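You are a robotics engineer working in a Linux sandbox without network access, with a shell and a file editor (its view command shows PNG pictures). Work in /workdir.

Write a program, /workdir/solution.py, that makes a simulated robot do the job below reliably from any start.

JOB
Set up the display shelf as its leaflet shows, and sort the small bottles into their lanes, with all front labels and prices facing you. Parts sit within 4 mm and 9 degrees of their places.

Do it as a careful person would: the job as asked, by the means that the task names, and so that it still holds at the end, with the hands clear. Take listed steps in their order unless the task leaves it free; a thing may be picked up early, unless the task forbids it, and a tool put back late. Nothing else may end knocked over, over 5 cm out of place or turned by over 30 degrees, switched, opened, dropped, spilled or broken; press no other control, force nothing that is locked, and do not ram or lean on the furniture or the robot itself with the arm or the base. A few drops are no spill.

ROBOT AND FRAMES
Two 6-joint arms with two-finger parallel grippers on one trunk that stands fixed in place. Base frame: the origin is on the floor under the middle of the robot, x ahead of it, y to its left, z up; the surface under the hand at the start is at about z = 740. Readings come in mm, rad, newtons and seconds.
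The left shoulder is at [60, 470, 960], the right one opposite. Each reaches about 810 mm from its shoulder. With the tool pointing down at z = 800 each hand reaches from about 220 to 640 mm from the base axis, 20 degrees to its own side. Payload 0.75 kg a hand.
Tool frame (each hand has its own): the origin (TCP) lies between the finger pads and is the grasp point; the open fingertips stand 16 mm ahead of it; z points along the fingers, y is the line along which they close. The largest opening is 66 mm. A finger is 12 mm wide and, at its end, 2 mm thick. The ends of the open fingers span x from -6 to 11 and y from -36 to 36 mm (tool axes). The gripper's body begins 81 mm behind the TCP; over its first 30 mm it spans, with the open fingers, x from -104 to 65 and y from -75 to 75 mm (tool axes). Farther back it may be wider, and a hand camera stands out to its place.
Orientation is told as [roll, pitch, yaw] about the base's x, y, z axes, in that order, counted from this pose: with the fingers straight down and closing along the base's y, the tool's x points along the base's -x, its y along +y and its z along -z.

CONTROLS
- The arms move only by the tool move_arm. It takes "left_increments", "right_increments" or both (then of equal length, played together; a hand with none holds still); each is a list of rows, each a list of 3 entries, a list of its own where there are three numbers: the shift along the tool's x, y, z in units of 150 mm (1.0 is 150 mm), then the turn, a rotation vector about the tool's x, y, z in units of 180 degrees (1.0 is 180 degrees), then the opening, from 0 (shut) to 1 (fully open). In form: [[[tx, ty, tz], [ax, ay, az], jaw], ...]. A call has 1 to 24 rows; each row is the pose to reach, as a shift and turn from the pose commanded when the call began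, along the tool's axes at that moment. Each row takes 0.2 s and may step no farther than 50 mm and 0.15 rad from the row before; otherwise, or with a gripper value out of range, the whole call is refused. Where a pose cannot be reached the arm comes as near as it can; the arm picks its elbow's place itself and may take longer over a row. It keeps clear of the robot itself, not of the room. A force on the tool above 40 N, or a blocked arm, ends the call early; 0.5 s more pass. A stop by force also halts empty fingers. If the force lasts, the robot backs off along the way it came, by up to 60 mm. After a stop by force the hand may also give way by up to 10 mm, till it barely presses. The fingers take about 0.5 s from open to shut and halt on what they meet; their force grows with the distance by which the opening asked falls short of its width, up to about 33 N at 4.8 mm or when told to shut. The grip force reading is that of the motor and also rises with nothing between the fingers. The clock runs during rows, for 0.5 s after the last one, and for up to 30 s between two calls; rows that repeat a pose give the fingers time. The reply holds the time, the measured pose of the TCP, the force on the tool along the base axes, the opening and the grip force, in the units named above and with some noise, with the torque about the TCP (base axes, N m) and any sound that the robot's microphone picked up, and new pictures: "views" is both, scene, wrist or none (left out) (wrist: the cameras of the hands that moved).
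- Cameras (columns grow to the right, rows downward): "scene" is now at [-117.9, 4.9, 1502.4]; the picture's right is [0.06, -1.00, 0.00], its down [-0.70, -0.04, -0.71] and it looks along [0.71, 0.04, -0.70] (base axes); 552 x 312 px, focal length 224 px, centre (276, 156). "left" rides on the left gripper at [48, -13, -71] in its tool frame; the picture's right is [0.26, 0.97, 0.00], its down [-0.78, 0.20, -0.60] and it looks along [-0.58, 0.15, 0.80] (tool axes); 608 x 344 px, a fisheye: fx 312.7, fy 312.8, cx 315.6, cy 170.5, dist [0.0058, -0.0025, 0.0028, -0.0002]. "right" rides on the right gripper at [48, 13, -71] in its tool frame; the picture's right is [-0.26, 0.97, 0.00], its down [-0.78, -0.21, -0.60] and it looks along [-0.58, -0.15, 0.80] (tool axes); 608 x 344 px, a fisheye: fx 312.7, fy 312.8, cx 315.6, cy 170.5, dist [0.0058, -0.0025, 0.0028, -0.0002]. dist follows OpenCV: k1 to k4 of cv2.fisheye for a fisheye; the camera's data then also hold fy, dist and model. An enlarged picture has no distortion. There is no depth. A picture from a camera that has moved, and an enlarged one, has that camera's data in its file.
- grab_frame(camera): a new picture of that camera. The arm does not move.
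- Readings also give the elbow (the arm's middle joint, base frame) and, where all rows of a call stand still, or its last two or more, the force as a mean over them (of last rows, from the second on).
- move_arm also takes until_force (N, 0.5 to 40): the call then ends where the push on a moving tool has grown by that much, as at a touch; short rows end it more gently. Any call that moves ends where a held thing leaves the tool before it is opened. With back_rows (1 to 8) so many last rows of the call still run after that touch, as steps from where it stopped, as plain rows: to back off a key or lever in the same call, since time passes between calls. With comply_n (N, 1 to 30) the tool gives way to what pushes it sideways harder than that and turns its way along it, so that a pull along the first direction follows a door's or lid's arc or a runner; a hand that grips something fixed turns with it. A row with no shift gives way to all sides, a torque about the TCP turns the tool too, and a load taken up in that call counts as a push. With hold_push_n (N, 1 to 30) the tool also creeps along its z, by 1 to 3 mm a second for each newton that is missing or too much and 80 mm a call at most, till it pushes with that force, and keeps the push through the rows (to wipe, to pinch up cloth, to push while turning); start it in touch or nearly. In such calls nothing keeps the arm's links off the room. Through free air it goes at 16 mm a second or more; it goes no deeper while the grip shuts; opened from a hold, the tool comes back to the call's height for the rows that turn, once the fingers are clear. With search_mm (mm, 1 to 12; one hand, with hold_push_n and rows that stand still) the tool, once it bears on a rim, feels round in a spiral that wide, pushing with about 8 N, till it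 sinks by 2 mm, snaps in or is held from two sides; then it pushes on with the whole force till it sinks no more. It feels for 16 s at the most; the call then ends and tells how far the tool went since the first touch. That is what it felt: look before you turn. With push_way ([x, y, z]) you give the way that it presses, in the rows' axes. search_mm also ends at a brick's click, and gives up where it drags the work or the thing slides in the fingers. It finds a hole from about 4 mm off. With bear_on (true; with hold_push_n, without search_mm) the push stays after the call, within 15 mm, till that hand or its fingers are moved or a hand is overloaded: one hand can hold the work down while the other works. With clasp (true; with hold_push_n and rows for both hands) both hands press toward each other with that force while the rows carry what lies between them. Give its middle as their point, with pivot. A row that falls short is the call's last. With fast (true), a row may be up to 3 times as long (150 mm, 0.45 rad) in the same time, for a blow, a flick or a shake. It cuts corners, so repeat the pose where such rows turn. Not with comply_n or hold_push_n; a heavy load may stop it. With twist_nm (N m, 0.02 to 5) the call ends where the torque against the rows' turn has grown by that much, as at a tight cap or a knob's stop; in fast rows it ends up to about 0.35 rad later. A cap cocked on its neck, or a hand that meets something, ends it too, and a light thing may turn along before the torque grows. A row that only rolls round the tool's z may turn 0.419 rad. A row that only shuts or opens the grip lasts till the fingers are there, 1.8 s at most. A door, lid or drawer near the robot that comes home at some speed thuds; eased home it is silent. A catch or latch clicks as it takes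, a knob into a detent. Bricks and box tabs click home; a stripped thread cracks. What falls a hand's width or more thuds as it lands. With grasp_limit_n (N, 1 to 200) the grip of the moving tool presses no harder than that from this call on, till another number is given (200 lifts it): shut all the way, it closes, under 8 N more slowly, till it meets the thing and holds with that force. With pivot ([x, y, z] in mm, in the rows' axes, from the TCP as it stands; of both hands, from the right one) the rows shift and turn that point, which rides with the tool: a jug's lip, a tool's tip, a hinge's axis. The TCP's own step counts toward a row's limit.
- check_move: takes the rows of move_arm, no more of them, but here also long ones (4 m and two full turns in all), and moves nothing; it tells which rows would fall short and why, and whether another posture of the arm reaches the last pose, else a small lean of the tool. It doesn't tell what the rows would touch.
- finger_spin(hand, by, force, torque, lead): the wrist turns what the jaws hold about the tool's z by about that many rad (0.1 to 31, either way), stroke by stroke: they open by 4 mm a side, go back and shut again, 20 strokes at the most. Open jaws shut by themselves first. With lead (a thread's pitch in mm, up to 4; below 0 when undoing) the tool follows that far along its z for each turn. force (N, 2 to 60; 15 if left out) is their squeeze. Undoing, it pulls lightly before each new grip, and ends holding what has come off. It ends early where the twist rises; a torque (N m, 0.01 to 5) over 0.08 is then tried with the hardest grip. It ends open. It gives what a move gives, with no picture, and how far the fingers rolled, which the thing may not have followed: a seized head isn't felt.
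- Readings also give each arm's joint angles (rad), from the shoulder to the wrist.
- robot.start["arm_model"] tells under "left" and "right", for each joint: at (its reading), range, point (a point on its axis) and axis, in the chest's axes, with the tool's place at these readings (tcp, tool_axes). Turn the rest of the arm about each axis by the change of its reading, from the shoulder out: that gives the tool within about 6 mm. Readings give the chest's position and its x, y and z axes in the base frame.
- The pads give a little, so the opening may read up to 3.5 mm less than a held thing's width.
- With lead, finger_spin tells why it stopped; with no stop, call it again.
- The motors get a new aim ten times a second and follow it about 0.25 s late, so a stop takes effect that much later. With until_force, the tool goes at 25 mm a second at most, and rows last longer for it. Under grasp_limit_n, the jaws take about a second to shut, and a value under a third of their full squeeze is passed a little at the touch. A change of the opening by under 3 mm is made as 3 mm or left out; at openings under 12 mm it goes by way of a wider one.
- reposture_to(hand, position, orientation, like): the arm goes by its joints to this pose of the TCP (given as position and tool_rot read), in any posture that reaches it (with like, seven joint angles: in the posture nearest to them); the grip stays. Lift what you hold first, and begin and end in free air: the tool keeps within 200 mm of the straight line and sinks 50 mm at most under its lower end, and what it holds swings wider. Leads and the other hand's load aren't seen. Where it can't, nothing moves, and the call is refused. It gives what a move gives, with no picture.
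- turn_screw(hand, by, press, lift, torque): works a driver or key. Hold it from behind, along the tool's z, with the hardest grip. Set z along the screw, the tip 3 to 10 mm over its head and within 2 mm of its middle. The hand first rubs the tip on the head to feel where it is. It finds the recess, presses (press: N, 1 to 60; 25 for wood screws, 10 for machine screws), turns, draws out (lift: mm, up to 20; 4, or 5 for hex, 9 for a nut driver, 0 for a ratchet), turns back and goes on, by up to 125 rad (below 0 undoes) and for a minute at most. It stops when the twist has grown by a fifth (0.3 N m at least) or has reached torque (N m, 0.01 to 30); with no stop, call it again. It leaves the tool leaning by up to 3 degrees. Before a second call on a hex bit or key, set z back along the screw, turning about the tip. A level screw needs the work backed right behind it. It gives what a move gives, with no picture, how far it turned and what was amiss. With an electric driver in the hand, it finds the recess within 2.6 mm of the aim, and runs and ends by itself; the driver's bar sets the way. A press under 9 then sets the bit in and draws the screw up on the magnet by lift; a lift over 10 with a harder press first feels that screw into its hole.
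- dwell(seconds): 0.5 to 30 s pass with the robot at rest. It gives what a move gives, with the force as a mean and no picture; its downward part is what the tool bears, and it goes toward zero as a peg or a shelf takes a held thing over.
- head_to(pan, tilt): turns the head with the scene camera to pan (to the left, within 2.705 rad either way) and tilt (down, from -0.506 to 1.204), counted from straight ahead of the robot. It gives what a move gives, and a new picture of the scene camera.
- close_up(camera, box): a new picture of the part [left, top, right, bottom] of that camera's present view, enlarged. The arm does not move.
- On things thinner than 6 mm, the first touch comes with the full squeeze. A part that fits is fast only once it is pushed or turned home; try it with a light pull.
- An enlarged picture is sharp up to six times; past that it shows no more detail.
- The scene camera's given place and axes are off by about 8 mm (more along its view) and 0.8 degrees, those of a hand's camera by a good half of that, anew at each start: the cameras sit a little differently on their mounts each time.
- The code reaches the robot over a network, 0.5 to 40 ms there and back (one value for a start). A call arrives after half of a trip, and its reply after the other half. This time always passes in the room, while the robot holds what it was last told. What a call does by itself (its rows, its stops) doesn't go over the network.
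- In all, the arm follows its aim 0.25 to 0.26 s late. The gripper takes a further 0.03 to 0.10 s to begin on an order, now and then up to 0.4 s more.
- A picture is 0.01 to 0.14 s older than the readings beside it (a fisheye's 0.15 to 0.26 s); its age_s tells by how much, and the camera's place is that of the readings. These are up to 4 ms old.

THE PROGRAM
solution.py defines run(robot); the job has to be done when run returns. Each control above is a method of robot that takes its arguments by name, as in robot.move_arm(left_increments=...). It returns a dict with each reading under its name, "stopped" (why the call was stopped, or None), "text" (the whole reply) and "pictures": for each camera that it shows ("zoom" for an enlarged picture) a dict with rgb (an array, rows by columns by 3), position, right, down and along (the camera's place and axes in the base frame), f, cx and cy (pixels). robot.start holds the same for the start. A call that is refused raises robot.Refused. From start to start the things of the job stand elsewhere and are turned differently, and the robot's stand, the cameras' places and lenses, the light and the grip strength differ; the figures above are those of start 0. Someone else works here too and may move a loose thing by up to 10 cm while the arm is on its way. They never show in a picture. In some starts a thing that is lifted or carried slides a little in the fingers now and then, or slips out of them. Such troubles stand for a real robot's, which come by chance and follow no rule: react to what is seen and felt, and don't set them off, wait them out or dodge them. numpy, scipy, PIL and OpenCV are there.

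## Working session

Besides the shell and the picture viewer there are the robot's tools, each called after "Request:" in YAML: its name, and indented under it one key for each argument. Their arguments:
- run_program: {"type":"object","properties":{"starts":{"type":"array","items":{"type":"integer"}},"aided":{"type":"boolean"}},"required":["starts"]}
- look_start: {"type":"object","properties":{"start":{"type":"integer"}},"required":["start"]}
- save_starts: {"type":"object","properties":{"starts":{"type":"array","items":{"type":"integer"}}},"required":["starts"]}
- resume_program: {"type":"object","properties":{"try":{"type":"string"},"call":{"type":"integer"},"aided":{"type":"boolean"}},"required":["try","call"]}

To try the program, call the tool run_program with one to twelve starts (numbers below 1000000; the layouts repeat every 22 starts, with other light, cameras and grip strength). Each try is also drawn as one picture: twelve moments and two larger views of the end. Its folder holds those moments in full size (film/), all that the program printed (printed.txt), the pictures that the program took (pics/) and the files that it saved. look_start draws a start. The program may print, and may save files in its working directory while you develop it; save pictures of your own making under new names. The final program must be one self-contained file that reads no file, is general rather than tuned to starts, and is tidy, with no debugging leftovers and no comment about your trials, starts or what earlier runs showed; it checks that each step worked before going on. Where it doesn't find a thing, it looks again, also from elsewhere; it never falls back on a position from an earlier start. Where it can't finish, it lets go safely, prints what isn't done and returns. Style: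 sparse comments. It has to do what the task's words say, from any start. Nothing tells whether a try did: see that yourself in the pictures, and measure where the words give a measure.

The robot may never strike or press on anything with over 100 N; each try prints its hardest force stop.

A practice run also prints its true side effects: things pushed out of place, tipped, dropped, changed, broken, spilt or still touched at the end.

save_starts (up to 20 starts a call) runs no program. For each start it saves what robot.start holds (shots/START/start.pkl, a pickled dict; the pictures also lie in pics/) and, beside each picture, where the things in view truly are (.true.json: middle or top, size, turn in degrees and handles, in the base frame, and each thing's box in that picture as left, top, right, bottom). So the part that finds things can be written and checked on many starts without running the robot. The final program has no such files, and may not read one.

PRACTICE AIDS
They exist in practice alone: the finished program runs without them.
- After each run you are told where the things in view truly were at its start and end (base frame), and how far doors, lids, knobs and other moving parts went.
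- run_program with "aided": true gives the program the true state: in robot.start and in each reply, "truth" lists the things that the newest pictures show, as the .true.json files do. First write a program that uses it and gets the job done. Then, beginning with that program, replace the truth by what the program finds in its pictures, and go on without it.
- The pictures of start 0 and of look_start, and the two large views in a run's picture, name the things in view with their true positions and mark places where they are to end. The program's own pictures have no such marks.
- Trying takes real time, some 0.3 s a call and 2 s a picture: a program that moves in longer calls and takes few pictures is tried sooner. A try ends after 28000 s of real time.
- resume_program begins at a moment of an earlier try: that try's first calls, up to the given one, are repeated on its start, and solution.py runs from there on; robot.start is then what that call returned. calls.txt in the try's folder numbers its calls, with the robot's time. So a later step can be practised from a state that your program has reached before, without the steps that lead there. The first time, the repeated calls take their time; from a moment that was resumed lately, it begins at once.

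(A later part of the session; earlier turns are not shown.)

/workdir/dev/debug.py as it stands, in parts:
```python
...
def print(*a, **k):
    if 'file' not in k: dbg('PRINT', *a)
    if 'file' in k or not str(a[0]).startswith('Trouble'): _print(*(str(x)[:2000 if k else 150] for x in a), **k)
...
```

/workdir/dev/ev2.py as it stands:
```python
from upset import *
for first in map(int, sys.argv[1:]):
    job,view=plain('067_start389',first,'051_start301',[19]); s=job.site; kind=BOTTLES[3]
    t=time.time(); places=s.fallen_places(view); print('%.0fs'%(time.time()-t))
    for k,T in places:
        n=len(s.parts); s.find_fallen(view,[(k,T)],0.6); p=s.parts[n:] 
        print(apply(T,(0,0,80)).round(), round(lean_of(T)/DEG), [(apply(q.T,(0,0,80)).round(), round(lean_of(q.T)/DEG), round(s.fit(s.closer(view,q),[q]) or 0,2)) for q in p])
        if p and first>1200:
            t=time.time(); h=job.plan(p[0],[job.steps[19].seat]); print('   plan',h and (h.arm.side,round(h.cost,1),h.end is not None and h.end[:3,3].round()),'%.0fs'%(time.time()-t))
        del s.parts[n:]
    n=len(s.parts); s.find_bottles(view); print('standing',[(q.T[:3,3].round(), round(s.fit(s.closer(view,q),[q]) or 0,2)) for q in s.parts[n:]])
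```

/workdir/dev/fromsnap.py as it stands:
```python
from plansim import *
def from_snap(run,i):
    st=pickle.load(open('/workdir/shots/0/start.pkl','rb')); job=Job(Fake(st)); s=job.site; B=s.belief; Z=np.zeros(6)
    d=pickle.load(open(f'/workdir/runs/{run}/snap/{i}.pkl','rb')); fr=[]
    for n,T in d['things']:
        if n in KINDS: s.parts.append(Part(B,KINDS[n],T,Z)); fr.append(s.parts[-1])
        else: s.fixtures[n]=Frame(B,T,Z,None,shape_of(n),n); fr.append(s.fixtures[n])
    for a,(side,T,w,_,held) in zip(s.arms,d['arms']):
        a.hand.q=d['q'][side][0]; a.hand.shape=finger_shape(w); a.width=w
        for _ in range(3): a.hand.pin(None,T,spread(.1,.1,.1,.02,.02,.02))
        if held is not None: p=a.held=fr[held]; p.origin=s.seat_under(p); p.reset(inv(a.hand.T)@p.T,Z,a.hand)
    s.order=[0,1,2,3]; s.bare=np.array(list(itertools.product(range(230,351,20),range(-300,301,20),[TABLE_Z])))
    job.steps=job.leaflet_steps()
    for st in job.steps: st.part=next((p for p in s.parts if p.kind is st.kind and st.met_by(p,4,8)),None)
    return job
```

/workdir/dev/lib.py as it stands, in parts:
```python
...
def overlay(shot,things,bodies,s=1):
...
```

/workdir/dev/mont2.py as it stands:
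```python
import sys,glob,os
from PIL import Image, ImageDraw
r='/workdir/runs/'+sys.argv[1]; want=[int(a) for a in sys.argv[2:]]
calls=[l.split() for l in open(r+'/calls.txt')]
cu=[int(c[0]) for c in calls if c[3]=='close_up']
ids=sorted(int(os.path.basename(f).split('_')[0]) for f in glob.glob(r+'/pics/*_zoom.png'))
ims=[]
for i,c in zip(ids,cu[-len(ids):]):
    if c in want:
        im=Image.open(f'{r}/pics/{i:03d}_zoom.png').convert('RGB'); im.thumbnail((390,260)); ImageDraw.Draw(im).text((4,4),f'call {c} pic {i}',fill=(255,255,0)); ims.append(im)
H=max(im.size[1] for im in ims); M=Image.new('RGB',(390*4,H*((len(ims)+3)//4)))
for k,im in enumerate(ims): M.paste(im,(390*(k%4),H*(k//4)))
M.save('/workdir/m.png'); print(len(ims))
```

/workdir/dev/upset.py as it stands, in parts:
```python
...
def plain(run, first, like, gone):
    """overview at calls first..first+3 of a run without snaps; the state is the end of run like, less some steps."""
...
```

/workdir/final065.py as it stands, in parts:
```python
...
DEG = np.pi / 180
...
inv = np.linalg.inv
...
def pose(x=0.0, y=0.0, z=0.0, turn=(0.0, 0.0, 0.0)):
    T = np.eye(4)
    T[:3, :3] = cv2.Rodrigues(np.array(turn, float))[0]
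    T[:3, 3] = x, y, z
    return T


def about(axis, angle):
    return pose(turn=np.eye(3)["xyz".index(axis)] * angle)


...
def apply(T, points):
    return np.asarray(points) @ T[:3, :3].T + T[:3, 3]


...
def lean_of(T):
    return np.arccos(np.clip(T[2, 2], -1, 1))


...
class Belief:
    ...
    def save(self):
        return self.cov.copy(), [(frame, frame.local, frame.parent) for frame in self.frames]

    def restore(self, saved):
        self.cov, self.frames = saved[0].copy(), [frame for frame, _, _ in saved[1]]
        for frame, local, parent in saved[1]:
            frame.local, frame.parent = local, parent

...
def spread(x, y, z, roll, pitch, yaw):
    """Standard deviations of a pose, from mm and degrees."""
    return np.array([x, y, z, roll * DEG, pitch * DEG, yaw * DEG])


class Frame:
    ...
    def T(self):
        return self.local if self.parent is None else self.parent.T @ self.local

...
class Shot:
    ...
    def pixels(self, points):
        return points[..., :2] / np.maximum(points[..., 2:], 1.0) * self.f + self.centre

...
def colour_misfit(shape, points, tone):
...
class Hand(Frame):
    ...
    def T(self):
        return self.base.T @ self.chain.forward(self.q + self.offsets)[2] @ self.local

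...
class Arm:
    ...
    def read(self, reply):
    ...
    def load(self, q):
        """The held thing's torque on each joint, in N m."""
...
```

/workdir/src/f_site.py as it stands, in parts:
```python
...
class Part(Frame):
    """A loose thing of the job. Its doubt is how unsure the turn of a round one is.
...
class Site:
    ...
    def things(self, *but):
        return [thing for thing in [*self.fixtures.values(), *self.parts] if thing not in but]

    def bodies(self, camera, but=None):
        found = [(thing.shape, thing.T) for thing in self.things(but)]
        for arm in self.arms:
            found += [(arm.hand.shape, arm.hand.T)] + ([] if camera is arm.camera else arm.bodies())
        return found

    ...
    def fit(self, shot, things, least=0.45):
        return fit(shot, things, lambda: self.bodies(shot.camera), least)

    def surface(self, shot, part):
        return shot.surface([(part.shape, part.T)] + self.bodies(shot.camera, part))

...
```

```bash
cd /workdir/dev; python3 side.py 051_start301 051_start308 051_start320 037_start260 037_start263 037_start265 036_start261 036_start262 2>&1 | tail -120 | cut -c1-120
```

```text
263 643 bathr view  -89 n 2290  same 0.71 0.57  flip 0.75 0.60   dshare -0.05 dcol 0.03 [289.   1. 830.]
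320 730 bathr view  -90 n 2402  same 0.77 0.52  flip 0.78 0.54   dshare -0.01 dcol 0.01 [289.   1. 834.]
260 662 bathr view -118 n 2447  same 0.83 0.73  flip 0.71 0.89   dshare 0.12 dcol 0.16 [291.   0. 773.]
260 1249 bathr view -118 n 2460  same 0.83 0.82  flip 0.64 0.96   dshare 0.18 dcol 0.14 [290.  -2. 772.]
261 631 bathr view -118 n 2649  same 0.85 0.53  flip 0.74 0.65   dshare 0.11 dcol 0.12 [290.   2. 831.]
262 677 bathr view -119 n 2633  same 0.89 0.58  flip 0.77 0.69   dshare 0.12 dcol 0.12 [288.  -2. 831.]
265 700 bathr view -119 n 2683  same 0.87 0.54  flip 0.71 0.71   dshare 0.16 dcol 0.17 [288.   1. 831.]
265 1171 bathr view -132 n 2955  same 0.89 0.65  flip 0.73 0.93   dshare 0.16 dcol 0.28 [291.  98. 770.]
260 1284 bathr view -141 n 3284  same 0.91 0.58  flip 0.72 0.92   dshare 0.19 dcol 0.34 [291. 160. 775.]
308 770 bathr view -150 n 3154  same 0.87 0.63  flip 0.71 0.98   dshare 0.15 dcol 0.35 [286.  18. 769.]
301 950 floor view    1 n 3707  same 0.86 0.38  flip 0.62 0.52   dshare 0.23 dcol 0.15 [589. -13. 784.]
260 1023 floor view    1 n 1895  same 0.76 0.25  flip 0.50 0.51   dshare 0.26 dcol 0.25 [539.  -0. 784.]
301 1066 floor view    2 n 3381  same 0.83 0.31  flip 0.66 0.39   dshare 0.17 dcol 0.08 [462. -22. 831.]
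301 910 floor view    2 n 3816  same 0.82 0.36  flip 0.50 0.53   dshare 0.32 dcol 0.17 [564. -24. 831.]
260 958 floor view    2 n 3727  same 0.87 0.34  flip 0.59 0.47   dshare 0.29 dcol 0.13 [587.   3. 788.]
260 1109 floor view    2 n 3376  same 0.81 0.27  flip 0.69 0.42   dshare 0.11 dcol 0.15 [465. -11. 829.]
260 1631 floor view    2 n 3766  same 0.87 0.34  flip 0.59 0.52   dshare 0.28 dcol 0.18 [586.   1. 782.]
260 1664 floor view    2 n 3381  same 0.86 0.30  flip 0.45 0.60   dshare 0.41 dcol 0.31 [513. -10. 830.]
260 926 floor view    2 n 3826  same 0.87 0.29  flip 0.55 0.50   dshare 0.32 dcol 0.20 [561.  -9. 831.]
260 1704 floor view    2 n 3712  same 0.86 0.30  flip 0.60 0.62   dshare 0.26 dcol 0.31 [466.  -9. 834.]
260 993 floor view    3 n 3238  same 0.87 0.31  flip 0.54 0.59   dshare 0.33 dcol 0.28 [514.  -9. 831.]
301 980 floor view    4 n 3317  same 0.87 0.33  flip 0.47 0.64   dshare 0.40 dcol 0.30 [513. -21. 830.]
262 986 floor view    4 n 3893  same 0.87 0.33  flip 0.52 0.59   dshare 0.35 dcol 0.26 [484. -50. 784.]
265 1550 floor view    5 n 3966  same 0.82 0.40  flip 0.61 0.55   dshare 0.21 dcol 0.15 [535. -39. 780.]
262 1212 floor view    5 n 1198  same 0.00 0.28  flip 0.00 0.56   dshare 0.00 dcol 0.28 [487. -47. 786.]
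261 1032 floor view    6 n 1292  same 0.00 0.25  flip 0.00 0.64   dshare 0.00 dcol 0.39 [502. -45. 784.]
308 994 floor view    6 n 3942  same 0.83 0.32  flip 0.75 0.52   dshare 0.08 dcol 0.20 [573. -64. 830.]
320 1094 floor view    6 n 4004  same 0.81 0.26  flip 0.63 0.64   dshare 0.18 dcol 0.37 [510. -67. 833.]
265 1582 floor view    6 n 3598  same 0.84 0.27  flip 0.51 0.57   dshare 0.33 dcol 0.29 [462. -52. 833.]
265 919 floor view    6 n 4082  same 0.85 0.30  flip 0.62 0.58   dshare 0.23 dcol 0.28 [511. -50. 830.]
261 832 floor view    6 n 4101  same 0.84 0.28  flip 0.62 0.53   dshare 0.23 dcol 0.25 [522. -56. 830.]
265 1619 floor view    6 n 4045  same 0.82 0.27  flip 0.72 0.59   dshare 0.11 dcol 0.32 [415. -52. 832.]
262 908 floor view    6 n 4066  same 0.87 0.34  flip 0.68 0.53   dshare 0.18 dcol 0.19 [508. -57. 830.]
261 871 floor view    6 n 3598  same 0.84 0.26  flip 0.55 0.56   dshare 0.28 dcol 0.29 [472. -57. 831.]
308 1062 floor view    6 n 3181  same 0.86 0.28  flip 0.87 0.53   dshare -0.01 dcol 0.25 [523. -63. 832.]
320 1051 floor view    6 n 4027  same 0.85 0.28  flip 0.71 0.57   dshare 0.14 dcol 0.29 [555. -67. 832.]
265 963 floor view    7 n 3510  same 0.83 0.25  flip 0.58 0.55   dshare 0.25 dcol 0.30 [461. -51. 833.]
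265 1024 floor view    7 n 3894  same 0.82 0.25  flip 0.50 0.58   dshare 0.32 dcol 0.33 [416. -50. 823.]
261 920 floor view    7 n 4134  same 0.84 0.27  flip 0.67 0.53   dshare 0.17 dcol 0.27 [428. -54. 830.]
320 1173 floor view    7 n 3515  same 0.83 0.23  flip 0.63 0.46   dshare 0.20 dcol 0.22 [456. -67. 833.]
262 951 floor view    7 n 3894  same 0.86 0.35  flip 0.54 0.62   dshare 0.31 dcol 0.28 [457. -57. 833.]
263 1506 floor view    7 n 4048  same 0.85 0.33  flip 0.74 0.56   dshare 0.11 dcol 0.23 [ 540. -115.  780.]
308 1167 floor view    8 n 3522  same 0.81 0.25  flip 0.73 0.43   dshare 0.09 dcol 0.18 [473. -63. 832.]
262 1022 floor view    8 n 3959  same 0.85 0.28  flip 0.58 0.48   dshare 0.27 dcol 0.20 [408. -56. 827.]
263 986 floor view   10 n 3980  same 0.85 0.31  flip 0.69 0.58   dshare 0.16 dcol 0.27 [ 492. -110.  785.]
260 1603 floor view   10 n 3429  same 0.83 0.25  flip 0.58 0.46   dshare 0.24 dcol 0.21 [290. 163. 773.]
263 889 floor view   10 n 4257  same 0.85 0.26  flip 0.55 0.45   dshare 0.30 dcol 0.19 [ 515. -123.  830.]
263 1578 floor view   11 n 4383  same 0.86 0.23  flip 0.52 0.44   dshare 0.34 dcol 0.21 [ 414. -122.  830.]
263 1539 floor view   11 n 4122  same 0.84 0.22  flip 0.71 0.44   dshare 0.13 dcol 0.22 [ 466. -120.  830.]
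263 935 floor view   12 n 4278  same 0.84 0.23  flip 0.59 0.49   dshare 0.25 dcol 0.26 [ 466. -118.  832.]
263 1051 floor view   12 n 4126  same 0.84 0.24  flip 0.67 0.46   dshare 0.17 dcol 0.22 [ 418. -119.  832.]
301 1030 floor view   62 n 2927  same 0.88 0.21  flip 0.58 0.29   dshare 0.31 dcol 0.07 [291.   2. 767.]
260 1080 floor view   63 n 2870  same 0.89 0.22  flip 0.61 0.29   dshare 0.29 dcol 0.07 [290.   2. 768.]
260 1572 floor view   64 n 2802  same 0.90 0.20  flip 0.67 0.29   dshare 0.22 dcol 0.09 [289.   2. 772.]
263 1484 floor view   72 n 2716  same 0.91 0.16  flip 0.62 0.19   dshare 0.29 dcol 0.03 [311. -79. 831.]
320 1142 floor view   91 n 2491  same 0.90 0.09  flip 0.65 0.14   dshare 0.25 dcol 0.05 [291.  -1. 772.]
265 1490 floor view   92 n 2603  same 0.93 0.05  flip 0.69 0.12   dshare 0.24 dcol 0.07 [289.   2. 771.]
263 1021 floor view  122 n 3031  same 0.90 0.09  flip 0.49 0.34   dshare 0.41 dcol 0.25 [288.   3. 769.]
308 1134 floor view  123 n 2987  same 0.89 0.08  flip 0.48 0.37   dshare 0.41 dcol 0.29 [292.   3. 768.]
265 1528 floor view  143 n 3880  same 0.89 0.08  flip 0.51 0.49   dshare 0.39 dcol 0.41 [ 289. -158.  772.]
263 1457 floor view  145 n 3916  same 0.87 0.11  flip 0.44 0.46   dshare 0.42 dcol 0.35 [ 250. -157.  773.]
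263 480 toile view   -8 n 2883  same 0.84 0.84  flip 0.24 1.24   dshare 0.60 dcol 0.40 [ 250. -162.  769.]
260 440 toile view   -8 n 2855  same 0.80 0.88  flip 0.30 1.22   dshare 0.51 dcol 0.34 [ 291. -162.  772.]
320 572 toile view   10 n 3160  same 0.83 0.81  flip 0.32 1.22   dshare 0.51 dcol 0.41 [291. 160. 773.]
263 347 toile view  -10 n 3008  same 0.82 0.66  flip 0.36 1.17   dshare 0.46 dcol 0.51 [516. 112. 828.]
263 510 toile view  -11 n 3073  same 0.82 0.73  flip 0.29 1.16   dshare 0.53 dcol 0.44 [422. 114. 867.]
263 437 toile view  -12 n 2957  same 0.76 0.69  flip 0.31 1.14   dshare 0.45 dcol 0.45 [472. 115. 832.]
263 1149 toile view  -13 n 3034  same 0.78 0.72  flip 0.28 1.29   dshare 0.50 dcol 0.57 [423. 112. 937.]
308 410 toile view  -13 n 3031  same 0.82 0.71  flip 0.30 1.20   dshare 0.52 dcol 0.48 [574. 169. 835.]
320 421 toile view  -14 n 3070  same 0.84 0.69  flip 0.21 1.20   dshare 0.63 dcol 0.51 [557. 165. 831.]
263 1119 toile view  -14 n 2989  same 0.81 0.72  flip 0.36 1.23   dshare 0.45 dcol 0.51 [496. 121. 788.]
261 955 toile view  -14 n 1417  same 0.88 0.76  flip 0.26 1.48   dshare 0.62 dcol 0.72 [545. 190. 782.]
308 482 toile view  -14 n 2980  same 0.77 0.78  flip 0.31 1.23   dshare 0.46 dcol 0.45 [525. 173. 831.]
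265 420 toile view  -14 n 3183  same 0.85 0.69  flip 0.29 1.20   dshare 0.57 dcol 0.50 [512. 182. 831.]
262 431 toile view  -14 n 3175  same 0.82 0.72  flip 0.26 1.27   dshare 0.56 dcol 0.55 [506. 177. 832.]
261 391 toile view  -15 n 3147  same 0.87 0.65  flip 0.22 1.14   dshare 0.65 dcol 0.49 [520. 180. 831.]
261 434 toile view  -15 n 3039  same 0.79 0.81  flip 0.24 1.17   dshare 0.56 dcol 0.36 [474. 182. 830.]
320 533 toile view  -16 n 3099  same 0.85 0.70  flip 0.23 1.23   dshare 0.61 dcol 0.53 [514. 164. 833.]
262 1098 toile view  -16 n 1561  same 0.83 0.77  flip 0.30 1.51   dshare 0.53 dcol 0.73 [531. 187. 790.]
308 600 toile view  -16 n 3085  same 0.78 0.75  flip 0.28 1.21   dshare 0.51 dcol 0.46 [479. 167. 833.]
265 460 toile view  -16 n 3105  same 0.82 0.89  flip 0.27 1.23   dshare 0.54 dcol 0.34 [465. 183. 830.]
262 472 toile view  -16 n 3037  same 0.84 0.85  flip 0.35 1.26   dshare 0.50 dcol 0.41 [461. 180. 831.]
320 600 toile view  -16 n 3111  same 0.77 0.73  flip 0.28 1.19   dshare 0.50 dcol 0.46 [460. 163. 827.]
301 1333 toile view  -17 n 3098  same 0.83 0.72  flip 0.29 1.22   dshare 0.54 dcol 0.51 [591. 218. 782.]
301 402 toile view  -17 n 3123  same 0.81 0.70  flip 0.25 1.21   dshare 0.55 dcol 0.51 [564. 211. 828.]
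261 509 toile view  -17 n 3088  same 0.68 0.75  flip 0.24 1.19   dshare 0.44 dcol 0.44 [426. 180. 834.]
260 397 toile view  -17 n 3125  same 0.82 0.65  flip 0.21 1.18   dshare 0.61 dcol 0.53 [561. 223. 831.]
265 538 toile view  -18 n 3165  same 0.74 0.77  flip 0.26 1.20   dshare 0.49 dcol 0.43 [419. 184. 835.]
265 1105 toile view  -18 n 3271  same 0.77 0.73  flip 0.30 1.24   dshare 0.48 dcol 0.51 [491. 193. 788.]
301 475 toile view  -18 n 3026  same 0.69 0.73  flip 0.24 1.21   dshare 0.46 dcol 0.47 [517. 214. 829.]
301 1167 toile view  -18 n 3109  same 0.82 0.72  flip 0.26 1.21   dshare 0.56 dcol 0.49 [594. 223. 783.]
260 1178 toile view  -19 n 2954  same 0.78 0.72  flip 0.30 1.15   dshare 0.48 dcol 0.43 [542. 234. 789.]
265 1134 toile view  -19 n 3113  same 0.85 0.73  flip 0.26 1.19   dshare 0.59 dcol 0.46 [415. 182. 938.]
301 1196 toile view  -19 n 3010  same 0.86 0.70  flip 0.28 1.27   dshare 0.57 dcol 0.57 [520. 211. 949.]
262 552 toile view  -19 n 3159  same 0.80 0.77  flip 0.29 1.22   dshare 0.52 dcol 0.45 [414. 173. 835.]
301 1362 toile view  -19 n 2871  same 0.82 0.69  flip 0.24 1.20   dshare 0.58 dcol 0.51 [ 518.  212. 1013.]
260 470 toile view  -20 n 3072  same 0.82 0.65  flip 0.26 1.14   dshare 0.56 dcol 0.49 [514. 222. 835.]
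301 552 toile view  -20 n 3121  same 0.70 0.76  flip 0.24 1.18   dshare 0.45 dcol 0.42 [470. 213. 862.]
301 1396 toile view  -21 n 3126  same 0.83 0.72  flip 0.24 1.19   dshare 0.60 dcol 0.48 [470. 209. 940.]
260 1211 toile view  -21 n 3075  same 0.84 0.69  flip 0.28 1.19   dshare 0.56 dcol 0.50 [467. 221. 955.]
260 539 toile view  -21 n 3117  same 0.80 0.70  flip 0.25 1.15   dshare 0.54 dcol 0.45 [466. 225. 829.]
301 1231 toile view  -21 n 3138  same 0.83 0.72  flip 0.25 1.23   dshare 0.58 dcol 0.51 [470. 210. 922.]
320 499 toile view  -49 n 2903  same 0.87 0.90  flip 0.36 1.14   dshare 0.51 dcol 0.24 [290. -81. 769.]
301 446 toile view  -49 n 1798  same 0.80 0.91  flip 0.33 1.03   dshare 0.47 dcol 0.12 [292. 159. 771.]
260 1154 toile view  -56 n 2313  same 0.74 0.87  flip 0.36 1.05   dshare 0.39 dcol 0.18 [289.   3. 772.]
301 518 toile view  -57 n 1947  same 0.67 1.00  flip 0.31 1.09   dshare 0.36 dcol 0.09 [292.  -2. 769.]
261 478 toile view  -57 n 2193  same 0.67 0.92  flip 0.31 1.02   dshare 0.36 dcol 0.09 [288.  -0. 773.]
265 507 toile view  -57 n 1945  same 0.68 0.90  flip 0.35 1.02   dshare 0.33 dcol 0.12 [289.  -1. 770.]
308 527 toile view  -58 n 1968  same 0.71 0.97  flip 0.40 1.14   dshare 0.31 dcol 0.17 [291.   0. 772.]
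263 1095 toile view  -58 n 2376  same 0.72 0.82  flip 0.39 0.99   dshare 0.33 dcol 0.17 [289.   3. 771.]
301 1272 toile view  -58 n 2341  same 0.71 0.89  flip 0.40 1.04   dshare 0.31 dcol 0.15 [291.   3. 767.]
262 516 toile view  -60 n 1864  same 0.69 1.02  flip 0.44 1.17   dshare 0.26 dcol 0.15 [288.  -1. 775.]
301 1310 toile view  -72 n 2215  same 0.67 0.86  flip 0.36 0.95   dshare 0.31 dcol 0.09 [275.  74. 772.]
265 1079 toile view  -73 n 2164  same 0.71 0.82  flip 0.41 0.96   dshare 0.30 dcol 0.13 [288.  98. 772.]
308 453 toile view  -73 n 1185  same 0.64 1.05  flip 0.31 0.94   dshare 0.33 dcol -0.11 [292. 100. 773.]
301 1112 toile view -110 n 2555  same 0.76 0.73  flip 0.39 0.90   dshare 0.37 dcol 0.16 [289. 159. 774.]
301 1142 toile view -119 n 2798  same 0.82 0.62  flip 0.35 0.97   dshare 0.47 dcol 0.35 [292. 240. 772.]
260 509 toile view  130 n 2628  same 0.75 0.90  flip 0.17 1.40   dshare 0.58 dcol 0.50 [291. 159. 771.]
263 408 toile view  159 n 3847  same 0.79 0.62  flip 0.23 1.30   dshare 0.55 dcol 0.68 [290. 157. 775.]
263 381 toile view  169 n 2423  same 0.76 0.46  flip 0.27 1.15   dshare 0.49 dcol 0.69 [628. 338. 760.]
```

```bash
cd /workdir/dev; python3 side.py 051_start301 051_start308 051_start320 037_start260 037_start263 037_start265 036_start261 036_start262 036_start264 035_start262 2>&1 | grep bathr | cut -c1-120
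```

```text
263 675 bathr view   -3 n 3022  same 0.88 0.49  flip 0.69 0.92   dshare 0.19 dcol 0.43 [423.  35. 830.]
263 604 bathr view   -4 n 3596  same 0.87 0.50  flip 0.62 0.96   dshare 0.24 dcol 0.46 [465.  38. 857.]
263 1207 bathr view   -4 n 2755  same 0.86 0.77  flip 0.63 1.08   dshare 0.23 dcol 0.31 [492.  47. 783.]
263 552 bathr view   -4 n 2292  same 0.81 0.61  flip 0.60 1.05   dshare 0.21 dcol 0.44 [517.  32. 833.]
263 1242 bathr view   -5 n 3057  same 0.88 0.51  flip 0.70 0.91   dshare 0.18 dcol 0.41 [421.  34. 832.]
264 1180 bathr view   -6 n  786  same 0.93 1.01  flip 0.66 1.14   dshare 0.27 dcol 0.13 [549. 103. 785.]
308 643 bathr view   -6 n 3370  same 0.84 0.51  flip 0.66 1.00   dshare 0.19 dcol 0.49 [571.  92. 939.]
264 1255 bathr view   -7 n  773  same 0.92 1.03  flip 0.70 1.25   dshare 0.23 dcol 0.22 [546. 106. 788.]
264 642 bathr view   -7 n 3246  same 0.87 0.45  flip 0.64 0.99   dshare 0.23 dcol 0.53 [573.  93. 938.]
264 686 bathr view   -7 n 1858  same 0.80 0.60  flip 0.64 0.94   dshare 0.16 dcol 0.34 [522.  94. 834.]
320 642 bathr view   -7 n 3586  same 0.86 0.47  flip 0.62 0.97   dshare 0.24 dcol 0.50 [556.  88. 920.]
264 1301 bathr view   -7 n 1493  same 0.94 0.94  flip 0.84 1.28   dshare 0.10 dcol 0.34 [549. 106. 786.]
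308 686 bathr view   -7 n 1553  same 0.88 0.49  flip 0.75 0.86   dshare 0.13 dcol 0.37 [521.  96. 934.]
264 1225 bathr view   -7 n 1652  same 0.93 0.90  flip 0.77 1.26   dshare 0.16 dcol 0.36 [552. 105. 792.]
261 551 bathr view   -7 n 3451  same 0.84 0.46  flip 0.62 0.97   dshare 0.23 dcol 0.50 [524.  98. 940.]
262 595 bathr view   -7 n 3526  same 0.81 0.55  flip 0.63 1.09   dshare 0.18 dcol 0.54 [509.  98. 829.]
320 690 bathr view   -7 n 1885  same 0.81 0.63  flip 0.58 0.94   dshare 0.23 dcol 0.32 [510.  88. 829.]
265 578 bathr view   -7 n 3501  same 0.82 0.54  flip 0.60 1.04   dshare 0.22 dcol 0.50 [511. 106. 936.]
264 775 bathr view   -8 n 3270  same 0.85 0.50  flip 0.65 0.90   dshare 0.20 dcol 0.40 [476.  93. 833.]
308 730 bathr view   -8 n 3280  same 0.83 0.71  flip 0.59 0.95   dshare 0.24 dcol 0.24 [546. 101. 781.]
308 804 bathr view   -8 n 2399  same 0.81 0.55  flip 0.69 0.86   dshare 0.12 dcol 0.31 [477.  93. 829.]
262 1127 bathr view   -8 n  839  same 0.90 1.05  flip 0.77 1.35   dshare 0.13 dcol 0.31 [525. 109. 787.]
261 980 bathr view   -8 n  765  same 0.86 1.10  flip 0.73 1.28   dshare 0.14 dcol 0.19 [545. 110. 783.]
262 1125 bathr view   -8 n 1529  same 0.90 0.99  flip 0.76 1.14   dshare 0.14 dcol 0.16 [482. 109. 788.]
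320 761 bathr view   -8 n 3293  same 0.84 0.51  flip 0.66 0.93   dshare 0.19 dcol 0.42 [462.  88. 835.]
262 593 bathr view   -9 n 3548  same 0.87 0.50  flip 0.68 0.97   dshare 0.19 dcol 0.47 [507.  95. 937.]
262 636 bathr view   -9 n 2580  same 0.86 0.56  flip 0.69 0.97   dshare 0.17 dcol 0.41 [457. 100. 935.]
261 593 bathr view   -9 n 2108  same 0.80 0.56  flip 0.59 0.94   dshare 0.21 dcol 0.37 [471. 100. 830.]
265 1226 bathr view   -9 n 3669  same 0.86 0.55  flip 0.66 0.98   dshare 0.19 dcol 0.43 [416. 104. 835.]
262 1154 bathr view   -9 n 1571  same 0.87 0.98  flip 0.75 1.26   dshare 0.12 dcol 0.28 [534. 108. 787.]
262 640 bathr view   -9 n 2025  same 0.80 0.61  flip 0.61 0.96   dshare 0.20 dcol 0.34 [457.  98. 825.]
265 660 bathr view   -9 n 2000  same 0.82 0.71  flip 0.59 1.05   dshare 0.22 dcol 0.34 [462. 105. 830.]
261 661 bathr view  -10 n 3662  same 0.86 0.48  flip 0.65 0.94   dshare 0.21 dcol 0.45 [427.  98. 835.]
260 591 bathr view  -10 n 1221  same 0.80 0.64  flip 0.68 1.03   dshare 0.12 dcol 0.39 [562. 148. 828.]
265 732 bathr view  -11 n 3662  same 0.84 0.54  flip 0.65 0.97   dshare 0.19 dcol 0.44 [417. 102. 835.]
301 602 bathr view  -11 n 3725  same 0.81 0.53  flip 0.60 0.99   dshare 0.22 dcol 0.45 [563. 135. 831.]
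262 718 bathr view  -11 n 3546  same 0.85 0.51  flip 0.66 0.93   dshare 0.20 dcol 0.41 [412.  97. 836.]
262 711 bathr view  -11 n 3510  same 0.87 0.51  flip 0.65 0.93   dshare 0.22 dcol 0.42 [413.  97. 834.]
265 1195 bathr view  -11 n 3922  same 0.83 0.83  flip 0.60 1.09   dshare 0.23 dcol 0.26 [486. 114. 783.]
260 1305 bathr view  -11 n 3596  same 0.88 0.59  flip 0.67 1.07   dshare 0.21 dcol 0.48 [586. 156. 779.]
260 624 bathr view  -11 n 3713  same 0.86 0.53  flip 0.66 0.97   dshare 0.20 dcol 0.44 [584. 153. 785.]
260 1336 bathr view  -12 n 3654  same 0.86 0.53  flip 0.66 0.95   dshare 0.19 dcol 0.42 [511. 146. 940.]
301 682 bathr view  -12 n 3304  same 0.83 0.50  flip 0.58 0.93   dshare 0.26 dcol 0.43 [515. 132. 837.]
260 692 bathr view  -12 n 3097  same 0.86 0.54  flip 0.66 0.97   dshare 0.21 dcol 0.43 [516. 144. 832.]
301 721 bathr view  -12 n 1528  same 0.83 0.52  flip 0.68 0.83   dshare 0.15 dcol 0.31 [469. 137. 940.]
260 731 bathr view  -13 n 1409  same 0.87 0.56  flip 0.79 0.93   dshare 0.08 dcol 0.37 [464. 146. 895.]
260 1373 bathr view  -13 n 3603  same 0.86 0.51  flip 0.58 0.98   dshare 0.29 dcol 0.47 [466. 145. 833.]
262 565 bathr view  -80 n 2484  same 0.77 0.47  flip 0.80 0.50   dshare -0.03 dcol 0.03 [289. 160. 774.]
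263 1186 bathr view  -88 n 2210  same 0.71 0.70  flip 0.72 0.71   dshare -0.01 dcol 0.01 [292.  -0. 785.]
264 745 bathr view  -89 n 2422  same 0.82 0.55  flip 0.78 0.56   dshare 0.04 dcol 0.01 [288.   1. 773.]
301 650 bathr view  -89 n 2427  same 0.76 0.61  flip 0.78 0.61   dshare -0.02 dcol 0.00 [291.   1. 772.]
263 643 bathr view  -89 n 2290  same 0.71 0.57  flip 0.75 0.60   dshare -0.05 dcol 0.03 [289.   1. 830.]
320 730 bathr view  -90 n 2402  same 0.77 0.52  flip 0.78 0.54   dshare -0.01 dcol 0.01 [289.   1. 834.]
260 662 bathr view -118 n 2447  same 0.83 0.73  flip 0.71 0.89   dshare 0.12 dcol 0.16 [291.   0. 773.]
260 1249 bathr view -118 n 2460  same 0.83 0.82  flip 0.64 0.96   dshare 0.18 dcol 0.14 [290.  -2. 772.]
261 631 bathr view -118 n 2649  same 0.85 0.53  flip 0.74 0.65   dshare 0.11 dcol 0.12 [290.   2. 831.]
262 681 bathr view -119 n 2638  same 0.85 0.61  flip 0.73 0.70   dshare 0.12 dcol 0.10 [287.   0. 832.]
262 677 bathr view -119 n 2633  same 0.89 0.58  flip 0.77 0.69   dshare 0.12 dcol 0.12 [288.  -2. 831.]
265 700 bathr view -119 n 2683  same 0.87 0.54  flip 0.71 0.71   dshare 0.16 dcol 0.17 [288.   1. 831.]
265 1171 bathr view -132 n 2955  same 0.89 0.65  flip 0.73 0.93   dshare 0.16 dcol 0.28 [291.  98. 770.]
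260 1284 bathr view -141 n 3284  same 0.91 0.58  flip 0.72 0.92   dshare 0.19 dcol 0.34 [291. 160. 775.]
308 770 bathr view -150 n 3154  same 0.87 0.63  flip 0.71 0.98   dshare 0.15 dcol 0.35 [286.  18. 769.]
```

```bash
cd /workdir/dev; cat > side2.py <<'EOF'
from fromsnap import *
import os, re
def probe(run, i):
    shot, d = load(run, i)
    held = [a for a in d['arms'] if a[4] is not None]
    if d['name'] != 'scene' or not held: return
    k = held[0][4]; name, T = d['things'][k]; kind = KINDS[name]
    if kind.flat or kind.round or lean_of(T) > .3: return
    B = shot.camera.belief
    others = [(t.shape, t.T) for j, t in enumerate(d['th']) if j != k] + d['rob']
    part = Part(B, kind, T, spread(1, 1, 1, .7, .7, 2)); bodies = lambda: [(part.shape, part.T)] + others
    start = B.save(); out = []
    for flip in (0, 1):
        part.local = T @ pose(*kind.cap) @ about('z', flip * np.pi) @ pose(*-kind.cap)
        share = fit(shot, [part], bodies, 0.3) or 0
        pts, tone = shot.surface(bodies())
        m = [colour_misfit(kind.shape, pts * (s, s, 1), tone) for s in (1, -1)]
        out += [m[0] - m[1]]
        B.restore(start)
    eye = apply(inv(T), shot.camera.T[:3, 3])
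    return name, abs(np.arctan2(eye[1], -eye[0]) / DEG), len(pts), *out
rows = []
for run in sys.argv[1:]:
    lines = open(f'/workdir/runs/{run}/log.txt').read().split('\n')
    for j, l in enumerate(lines):
        if l.endswith('  put'):
            n = int(re.match(r'\[(\d+)', l)[1])
            for i in range(n, n - 6, -1):
                if os.path.exists(f'/workdir/runs/{run}/snap/{i}.pkl') and pickle.load(open(f'/workdir/runs/{run}/snap/{i}.pkl', 'rb'))['name'] == 'scene':
                    r = probe(run, i)
                    if r: rows.append((run, i, *r))
                    break
for name in sorted({r[2] for r in rows}):
    for lo, hi in ((0, 30), (30, 75), (75, 105), (105, 181)):
        a = np.array([r[5:] for r in rows if r[2] == name and lo <= r[3] < hi])
        if len(a): print(name, lo, hi, len(a), 'right est: worst', np.sort(a[:, 0])[-4:], 'median %.2f' % np.median(a[:, 0]), ' wrong est: worst', np.sort(a[:, 1])[:4], 'median %.2f' % np.median(a[:, 1]))
EOF
python3 side2.py 051_start301 051_start308 051_start320 037_start260 037_start263 037_start265 036_start260 036_start261 036_start262 036_start264 035_start26{0,1,2,3} 031_start2{48,49,50,51,52,53} 030_start24{2,3,4,5,6,7}
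```

```text
bathroom cleaner 0 30 100 right est: worst [-0.16 -0.15 -0.1   0.  ] median -0.44  wrong est: worst [0.   0.08 0.15 0.16] median 0.34
bathroom cleaner 30 75 3 right est: worst [-0.46 -0.23 -0.06] median -0.23  wrong est: worst [0.06 0.17 0.43] median 0.17
bathroom cleaner 75 105 11 right est: worst [-0.01 -0.01 -0.01 -0.01] median -0.01  wrong est: worst [0.01 0.01 0.01 0.01] median 0.01
bathroom cleaner 105 181 25 right est: worst [-0.11 -0.1  -0.1  -0.1 ] median -0.13  wrong est: worst [0.09 0.1  0.1  0.11] median 0.13
floor cleaner 0 30 110 right est: worst [-0.04  0.    0.01  0.02] median -0.16  wrong est: worst [-0.03 -0.03 -0.03 -0.03] median 0.05
floor cleaner 30 75 7 right est: worst [-0.06 -0.06 -0.06 -0.01] median -0.06  wrong est: worst [-0.01  0.03  0.03  0.04] median 0.04
floor cleaner 75 105 5 right est: worst [-0.01 -0.    0.    0.  ] median -0.00  wrong est: worst [0. 0. 0. 0.] median 0.00
floor cleaner 105 181 10 right est: worst [-0.24 -0.24 -0.23 -0.16] median -0.26  wrong est: worst [0.1  0.14 0.14 0.16] median 0.20
toilet cleaner 0 30 109 right est: worst [0.09 0.09 0.11 0.12] median 0.02  wrong est: worst [-0.16 -0.15 -0.15 -0.15] median -0.11
toilet cleaner 30 75 31 right est: worst [0.13 0.13 0.15 0.18] median 0.05  wrong est: worst [-0.18 -0.15 -0.14 -0.13] median -0.05
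toilet cleaner 75 105 1 right est: worst [0.] median 0.00  wrong est: worst [-0.02] median -0.02
toilet cleaner 105 181 8 right est: worst [-0.15 -0.12 -0.06 -0.05] median -0.17  wrong est: worst [0.04 0.1  0.1  0.13] median 0.14
```

```bash
cd /workdir/dev; python3 - <<'EOF'
from upset import *
job,view=plain('067_start389',1331,'051_start301',[19]); s=job.site
im=overlay(view,s.things(),s.bodies(view.camera),1)
cv2.imwrite('/workdir/m.png',np.vstack([view.rgb.astype(np.uint8),im])[...,::-1])
print(view.size, view.f)
for p in ((230,-93,760),(160,0,740),(180,0,832),(200,-200,740)):
    print(p, view.pixels(apply(inv(view.camera.T),np.array(p,float))))
EOF
```

```text
[1070  605] 1118.1
(230, -93, 760) [346.83 660.33]
(160, 0, 740) [206.39 763.47]
(180, 0, 832) [212.07 674.87]
(200, -200, 740) [502.27 726.59]
```

View /workdir/m.png

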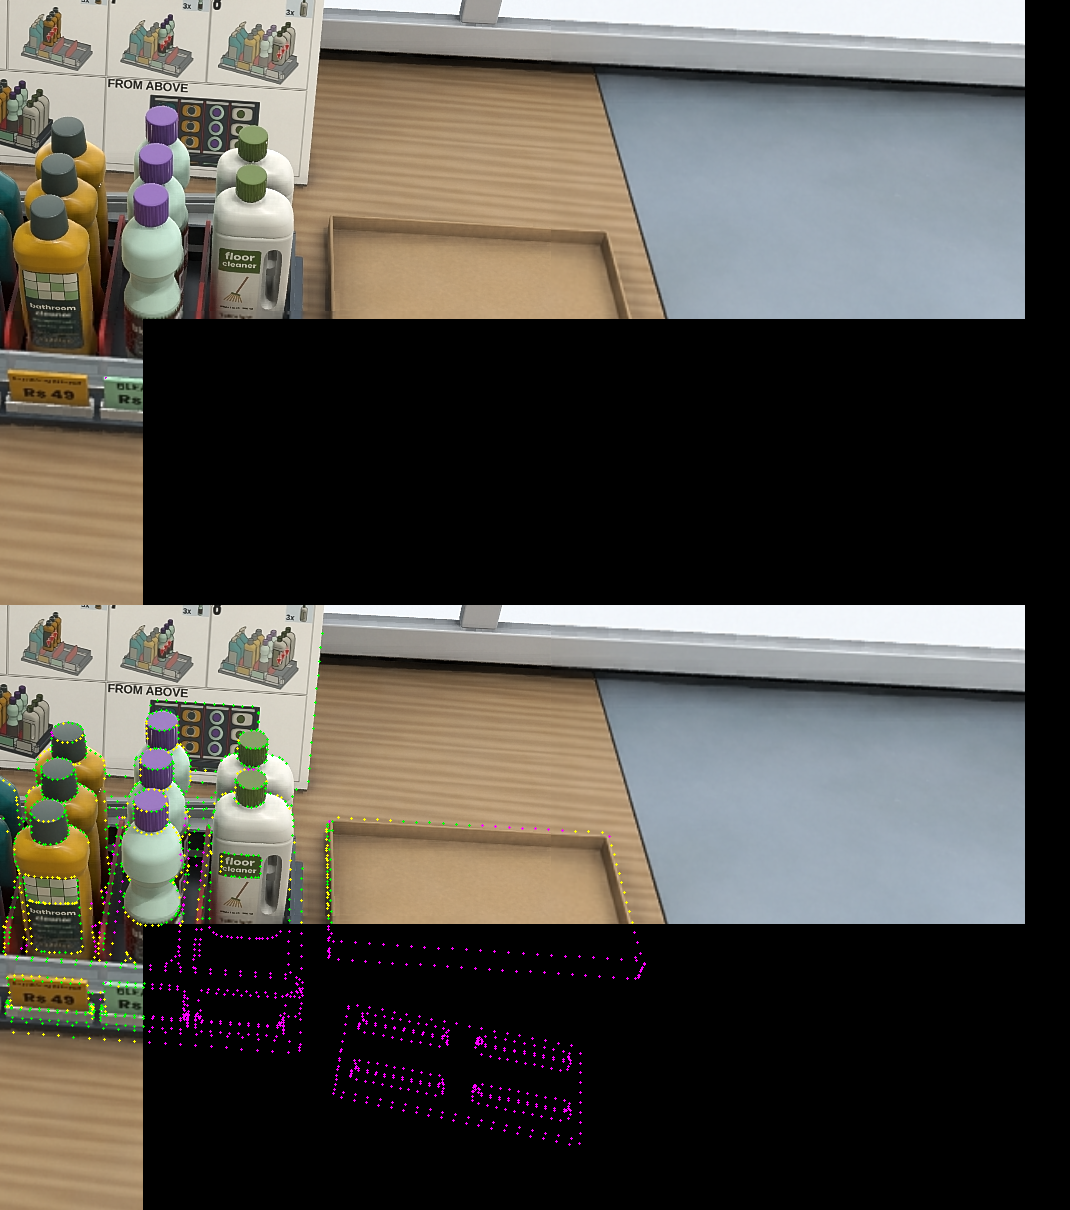

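```bash
cd /workdir; sed -n '1120,1146p;1322,1345p' runs/067_start389/calls.txt | cut -c1-110; wc -l runs/067_start389/calls.txt; ls runs/067_start389/pics/*_zoom.png | wc -l; grep -c close_up runs/067_start389/calls.txt; cat runs/067_start389/printed.txt
```

```text
1120 1354.7 s close_up
1121 1356.9 s move_arm
1122 1358.3 s move_arm
1123 1361.0 s move_arm
1124 1361.7 s reposture_to
1125 1362.4 s move_arm
1126 1363.3 s move_arm
1127 1365.4 s move_arm
1128 1366.8 s move_arm
1129 1371.9 s move_arm
1130 1372.6 s reposture_to
1131 1372.6 s close_up
1132 1373.7 s close_up
1133 1373.7 s close_up
1134 1373.7 s close_up
1135 1373.7 s close_up
1136 1393.1 s close_up
1137 1393.1 s close_up
1138 1393.2 s close_up
1139 1393.4 s close_up
1140 1393.6 s close_up
1141 1393.8 s close_up
1142 1394.1 s close_up
1143 1399.7 s move_arm
1144 1400.8 s move_arm
1145 1400.8 s close_up
1146 1401.1 s close_up
1322 1605.2 s move_arm
1323 1606.1 s move_arm
1324 1608.2 s move_arm
1325 1608.2 s close_up
1326 1608.5 s close_up
1327 1611.4 s move_arm
1328 1616.5 s move_arm
1329 1617.2 s reposture_to
1330 1617.2 s close_up
1331 1618.4 s close_up
1332 1618.4 s close_up
1333 1618.4 s close_up
1334 1618.4 s close_up
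1335 1618.4 s close_up
1336 1635.5 s close_up
1337 1635.6 s close_up
1338 1635.7 s close_up
1339 1635.8 s close_up
1340 1635.9 s close_up
1341 1636.3 s close_up
1342 1636.4 s close_up
1343 1636.5 s close_up
1344 1636.5 s close_up
1345 1636.7 s close_up
1589 runs/067_start389/calls.txt
856
856
Trouble: the right arm stopped: stopped in row 5 (right hand): the held thing left the tool; the commanded pose is now the measured one.
Trouble: the right arm stopped: stopped in row 8 (right hand): the held thing left the tool; the commanded pose is now the measured one.
Trouble: no floor cleaner can be brought in the front of lane 4.
Trouble: the floor cleaner is not where it was.
Trouble: no floor cleaner can be brought in the front of lane 4.
Trouble: the floor cleaner is not where it was.
Trouble: no floor cleaner can be brought in the front of lane 4.
Trouble: no floor cleaner can be brought in the front of lane 4.
Trouble: no floor cleaner can be brought in the front of lane 4.
Trouble: no floor cleaner can be brought in the front of lane 4.
Stopped: the floor cleaner does not get in the front of lane 4.
Not done: the floor cleaner in the front of lane 4.
```

```bash
cd /workdir; python3 dev/mont2.py 067_start389 1131 1136 1137 1138 1139 1140 1141 1142 1145; cp m.png m2.png; cd dev; python3 - <<'EOF'
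from upset import *
job,view=plain('067_start389',1332,'051_start301',[19]); s=job.site
im=overlay(view,s.things(),s.bodies(view.camera),1)
cv2.imwrite('/workdir/m.png',np.vstack([view.rgb.astype(np.uint8),im])[...,::-1])
print(view.size, view.f)
for p in ((230,-93,760),(160,0,740),(180,0,832),(200,-200,740)):
    print(p, view.pixels(apply(inv(view.camera.T),np.array(p,float))))
EOF
```

```text
9
[1070  605] 672.3
(230, -93, 760) [673.48 516.84]
(160, 0, 740) [588.9  578.74]
(180, 0, 832) [592.2  525.38]
(200, -200, 740) [767.01 556.83]
```

View /workdir/m.png

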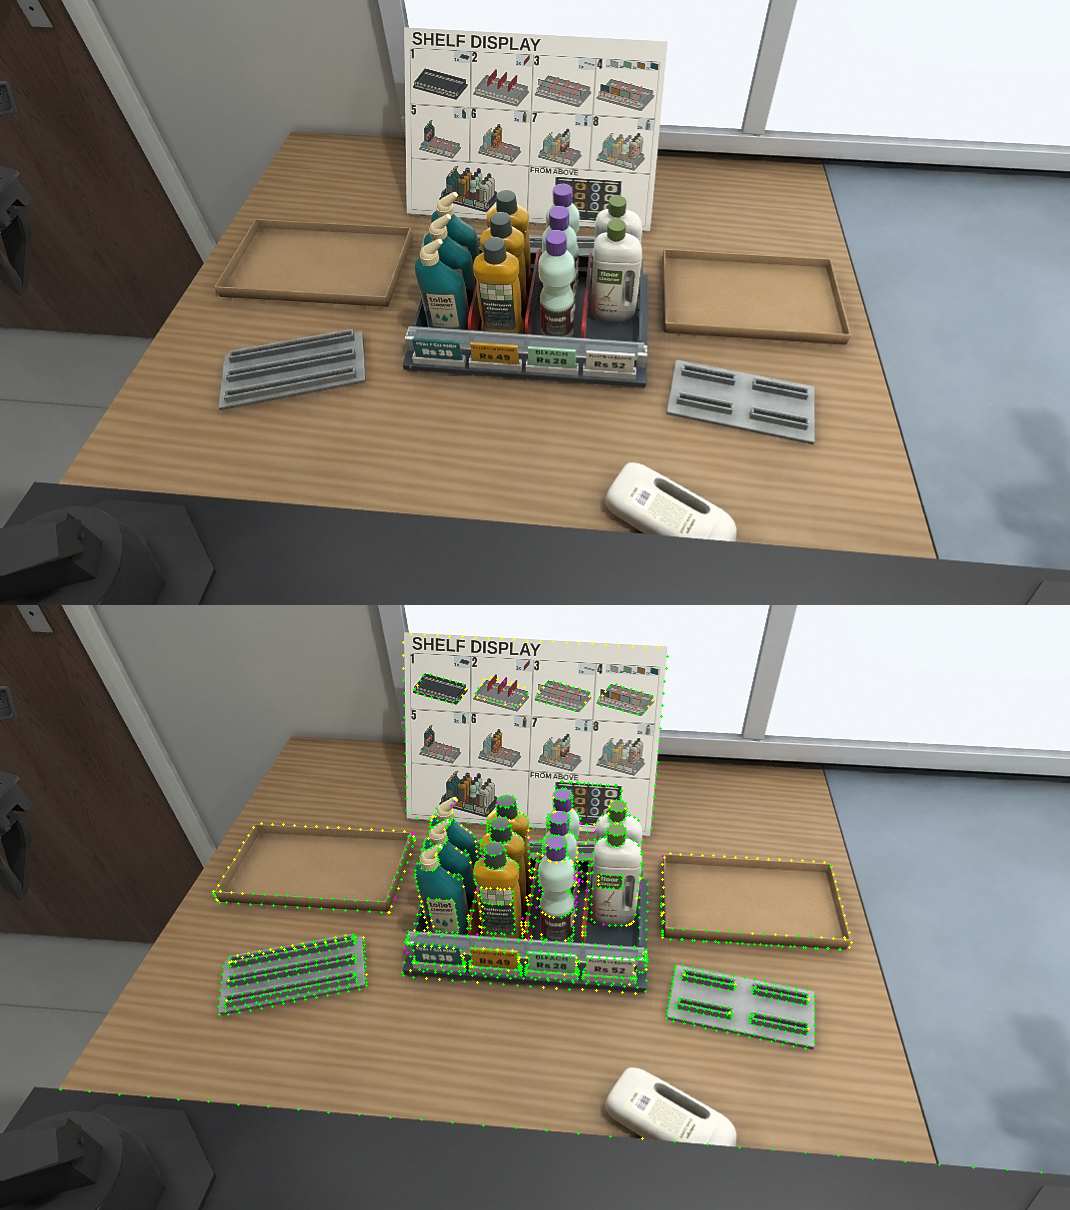

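View /workdir/m2.png

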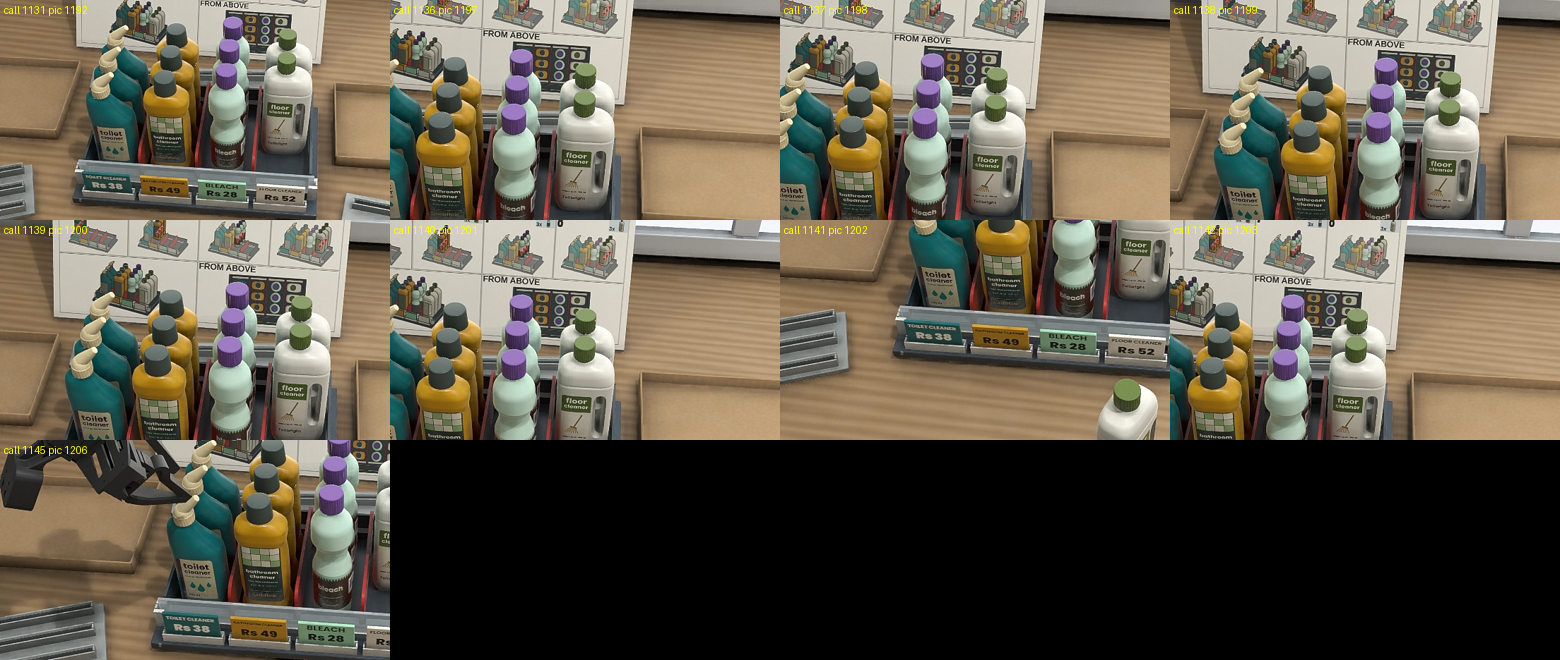

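```bash
cd /workdir/dev; python3 ev2.py 1332 1132
```

```text
15s
[664. 120. 806.] 45 [(array([650., 114., 786.]), 56, np.float64(0.48))]
   plan None 1s
[418. 142. 806.] 45 []
[648.  27. 806.] 45 []
[694.  30. 806.] 45 []
[769. 195. 806.] 45 [(array([767., 195., 801.]), 42, np.float64(0.49))]
   plan None 1s
[ 850. -415.  760.] 90 []
[434. 110. 806.] 45 []
[759. 220. 806.] 45 [(array([751., 230., 799.]), 46, np.float64(0.61))]
   plan None 1s
[754. 100. 760.] 90 []
[419.  72. 806.] 45 [(array([426.,  76., 812.]), 45, np.float64(0.55))]
   plan ('left', np.float64(2.6), False) 2s
standing []
15s
[648.  27. 806.] 45 []
[664. 125. 806.] 45 []
[418. 142. 806.] 45 []
[694.  30. 806.] 45 []
[769. 195. 806.] 45 []
[364. -10. 806.] 45 []
[424. 177. 806.] 45 []
[ 850. -415.  760.] 90 []
[637.  38. 806.] 45 []
[322.  -5. 819.] 23 []
standing [(array([288.,  -5., 740.]), np.float64(0.9))]
```

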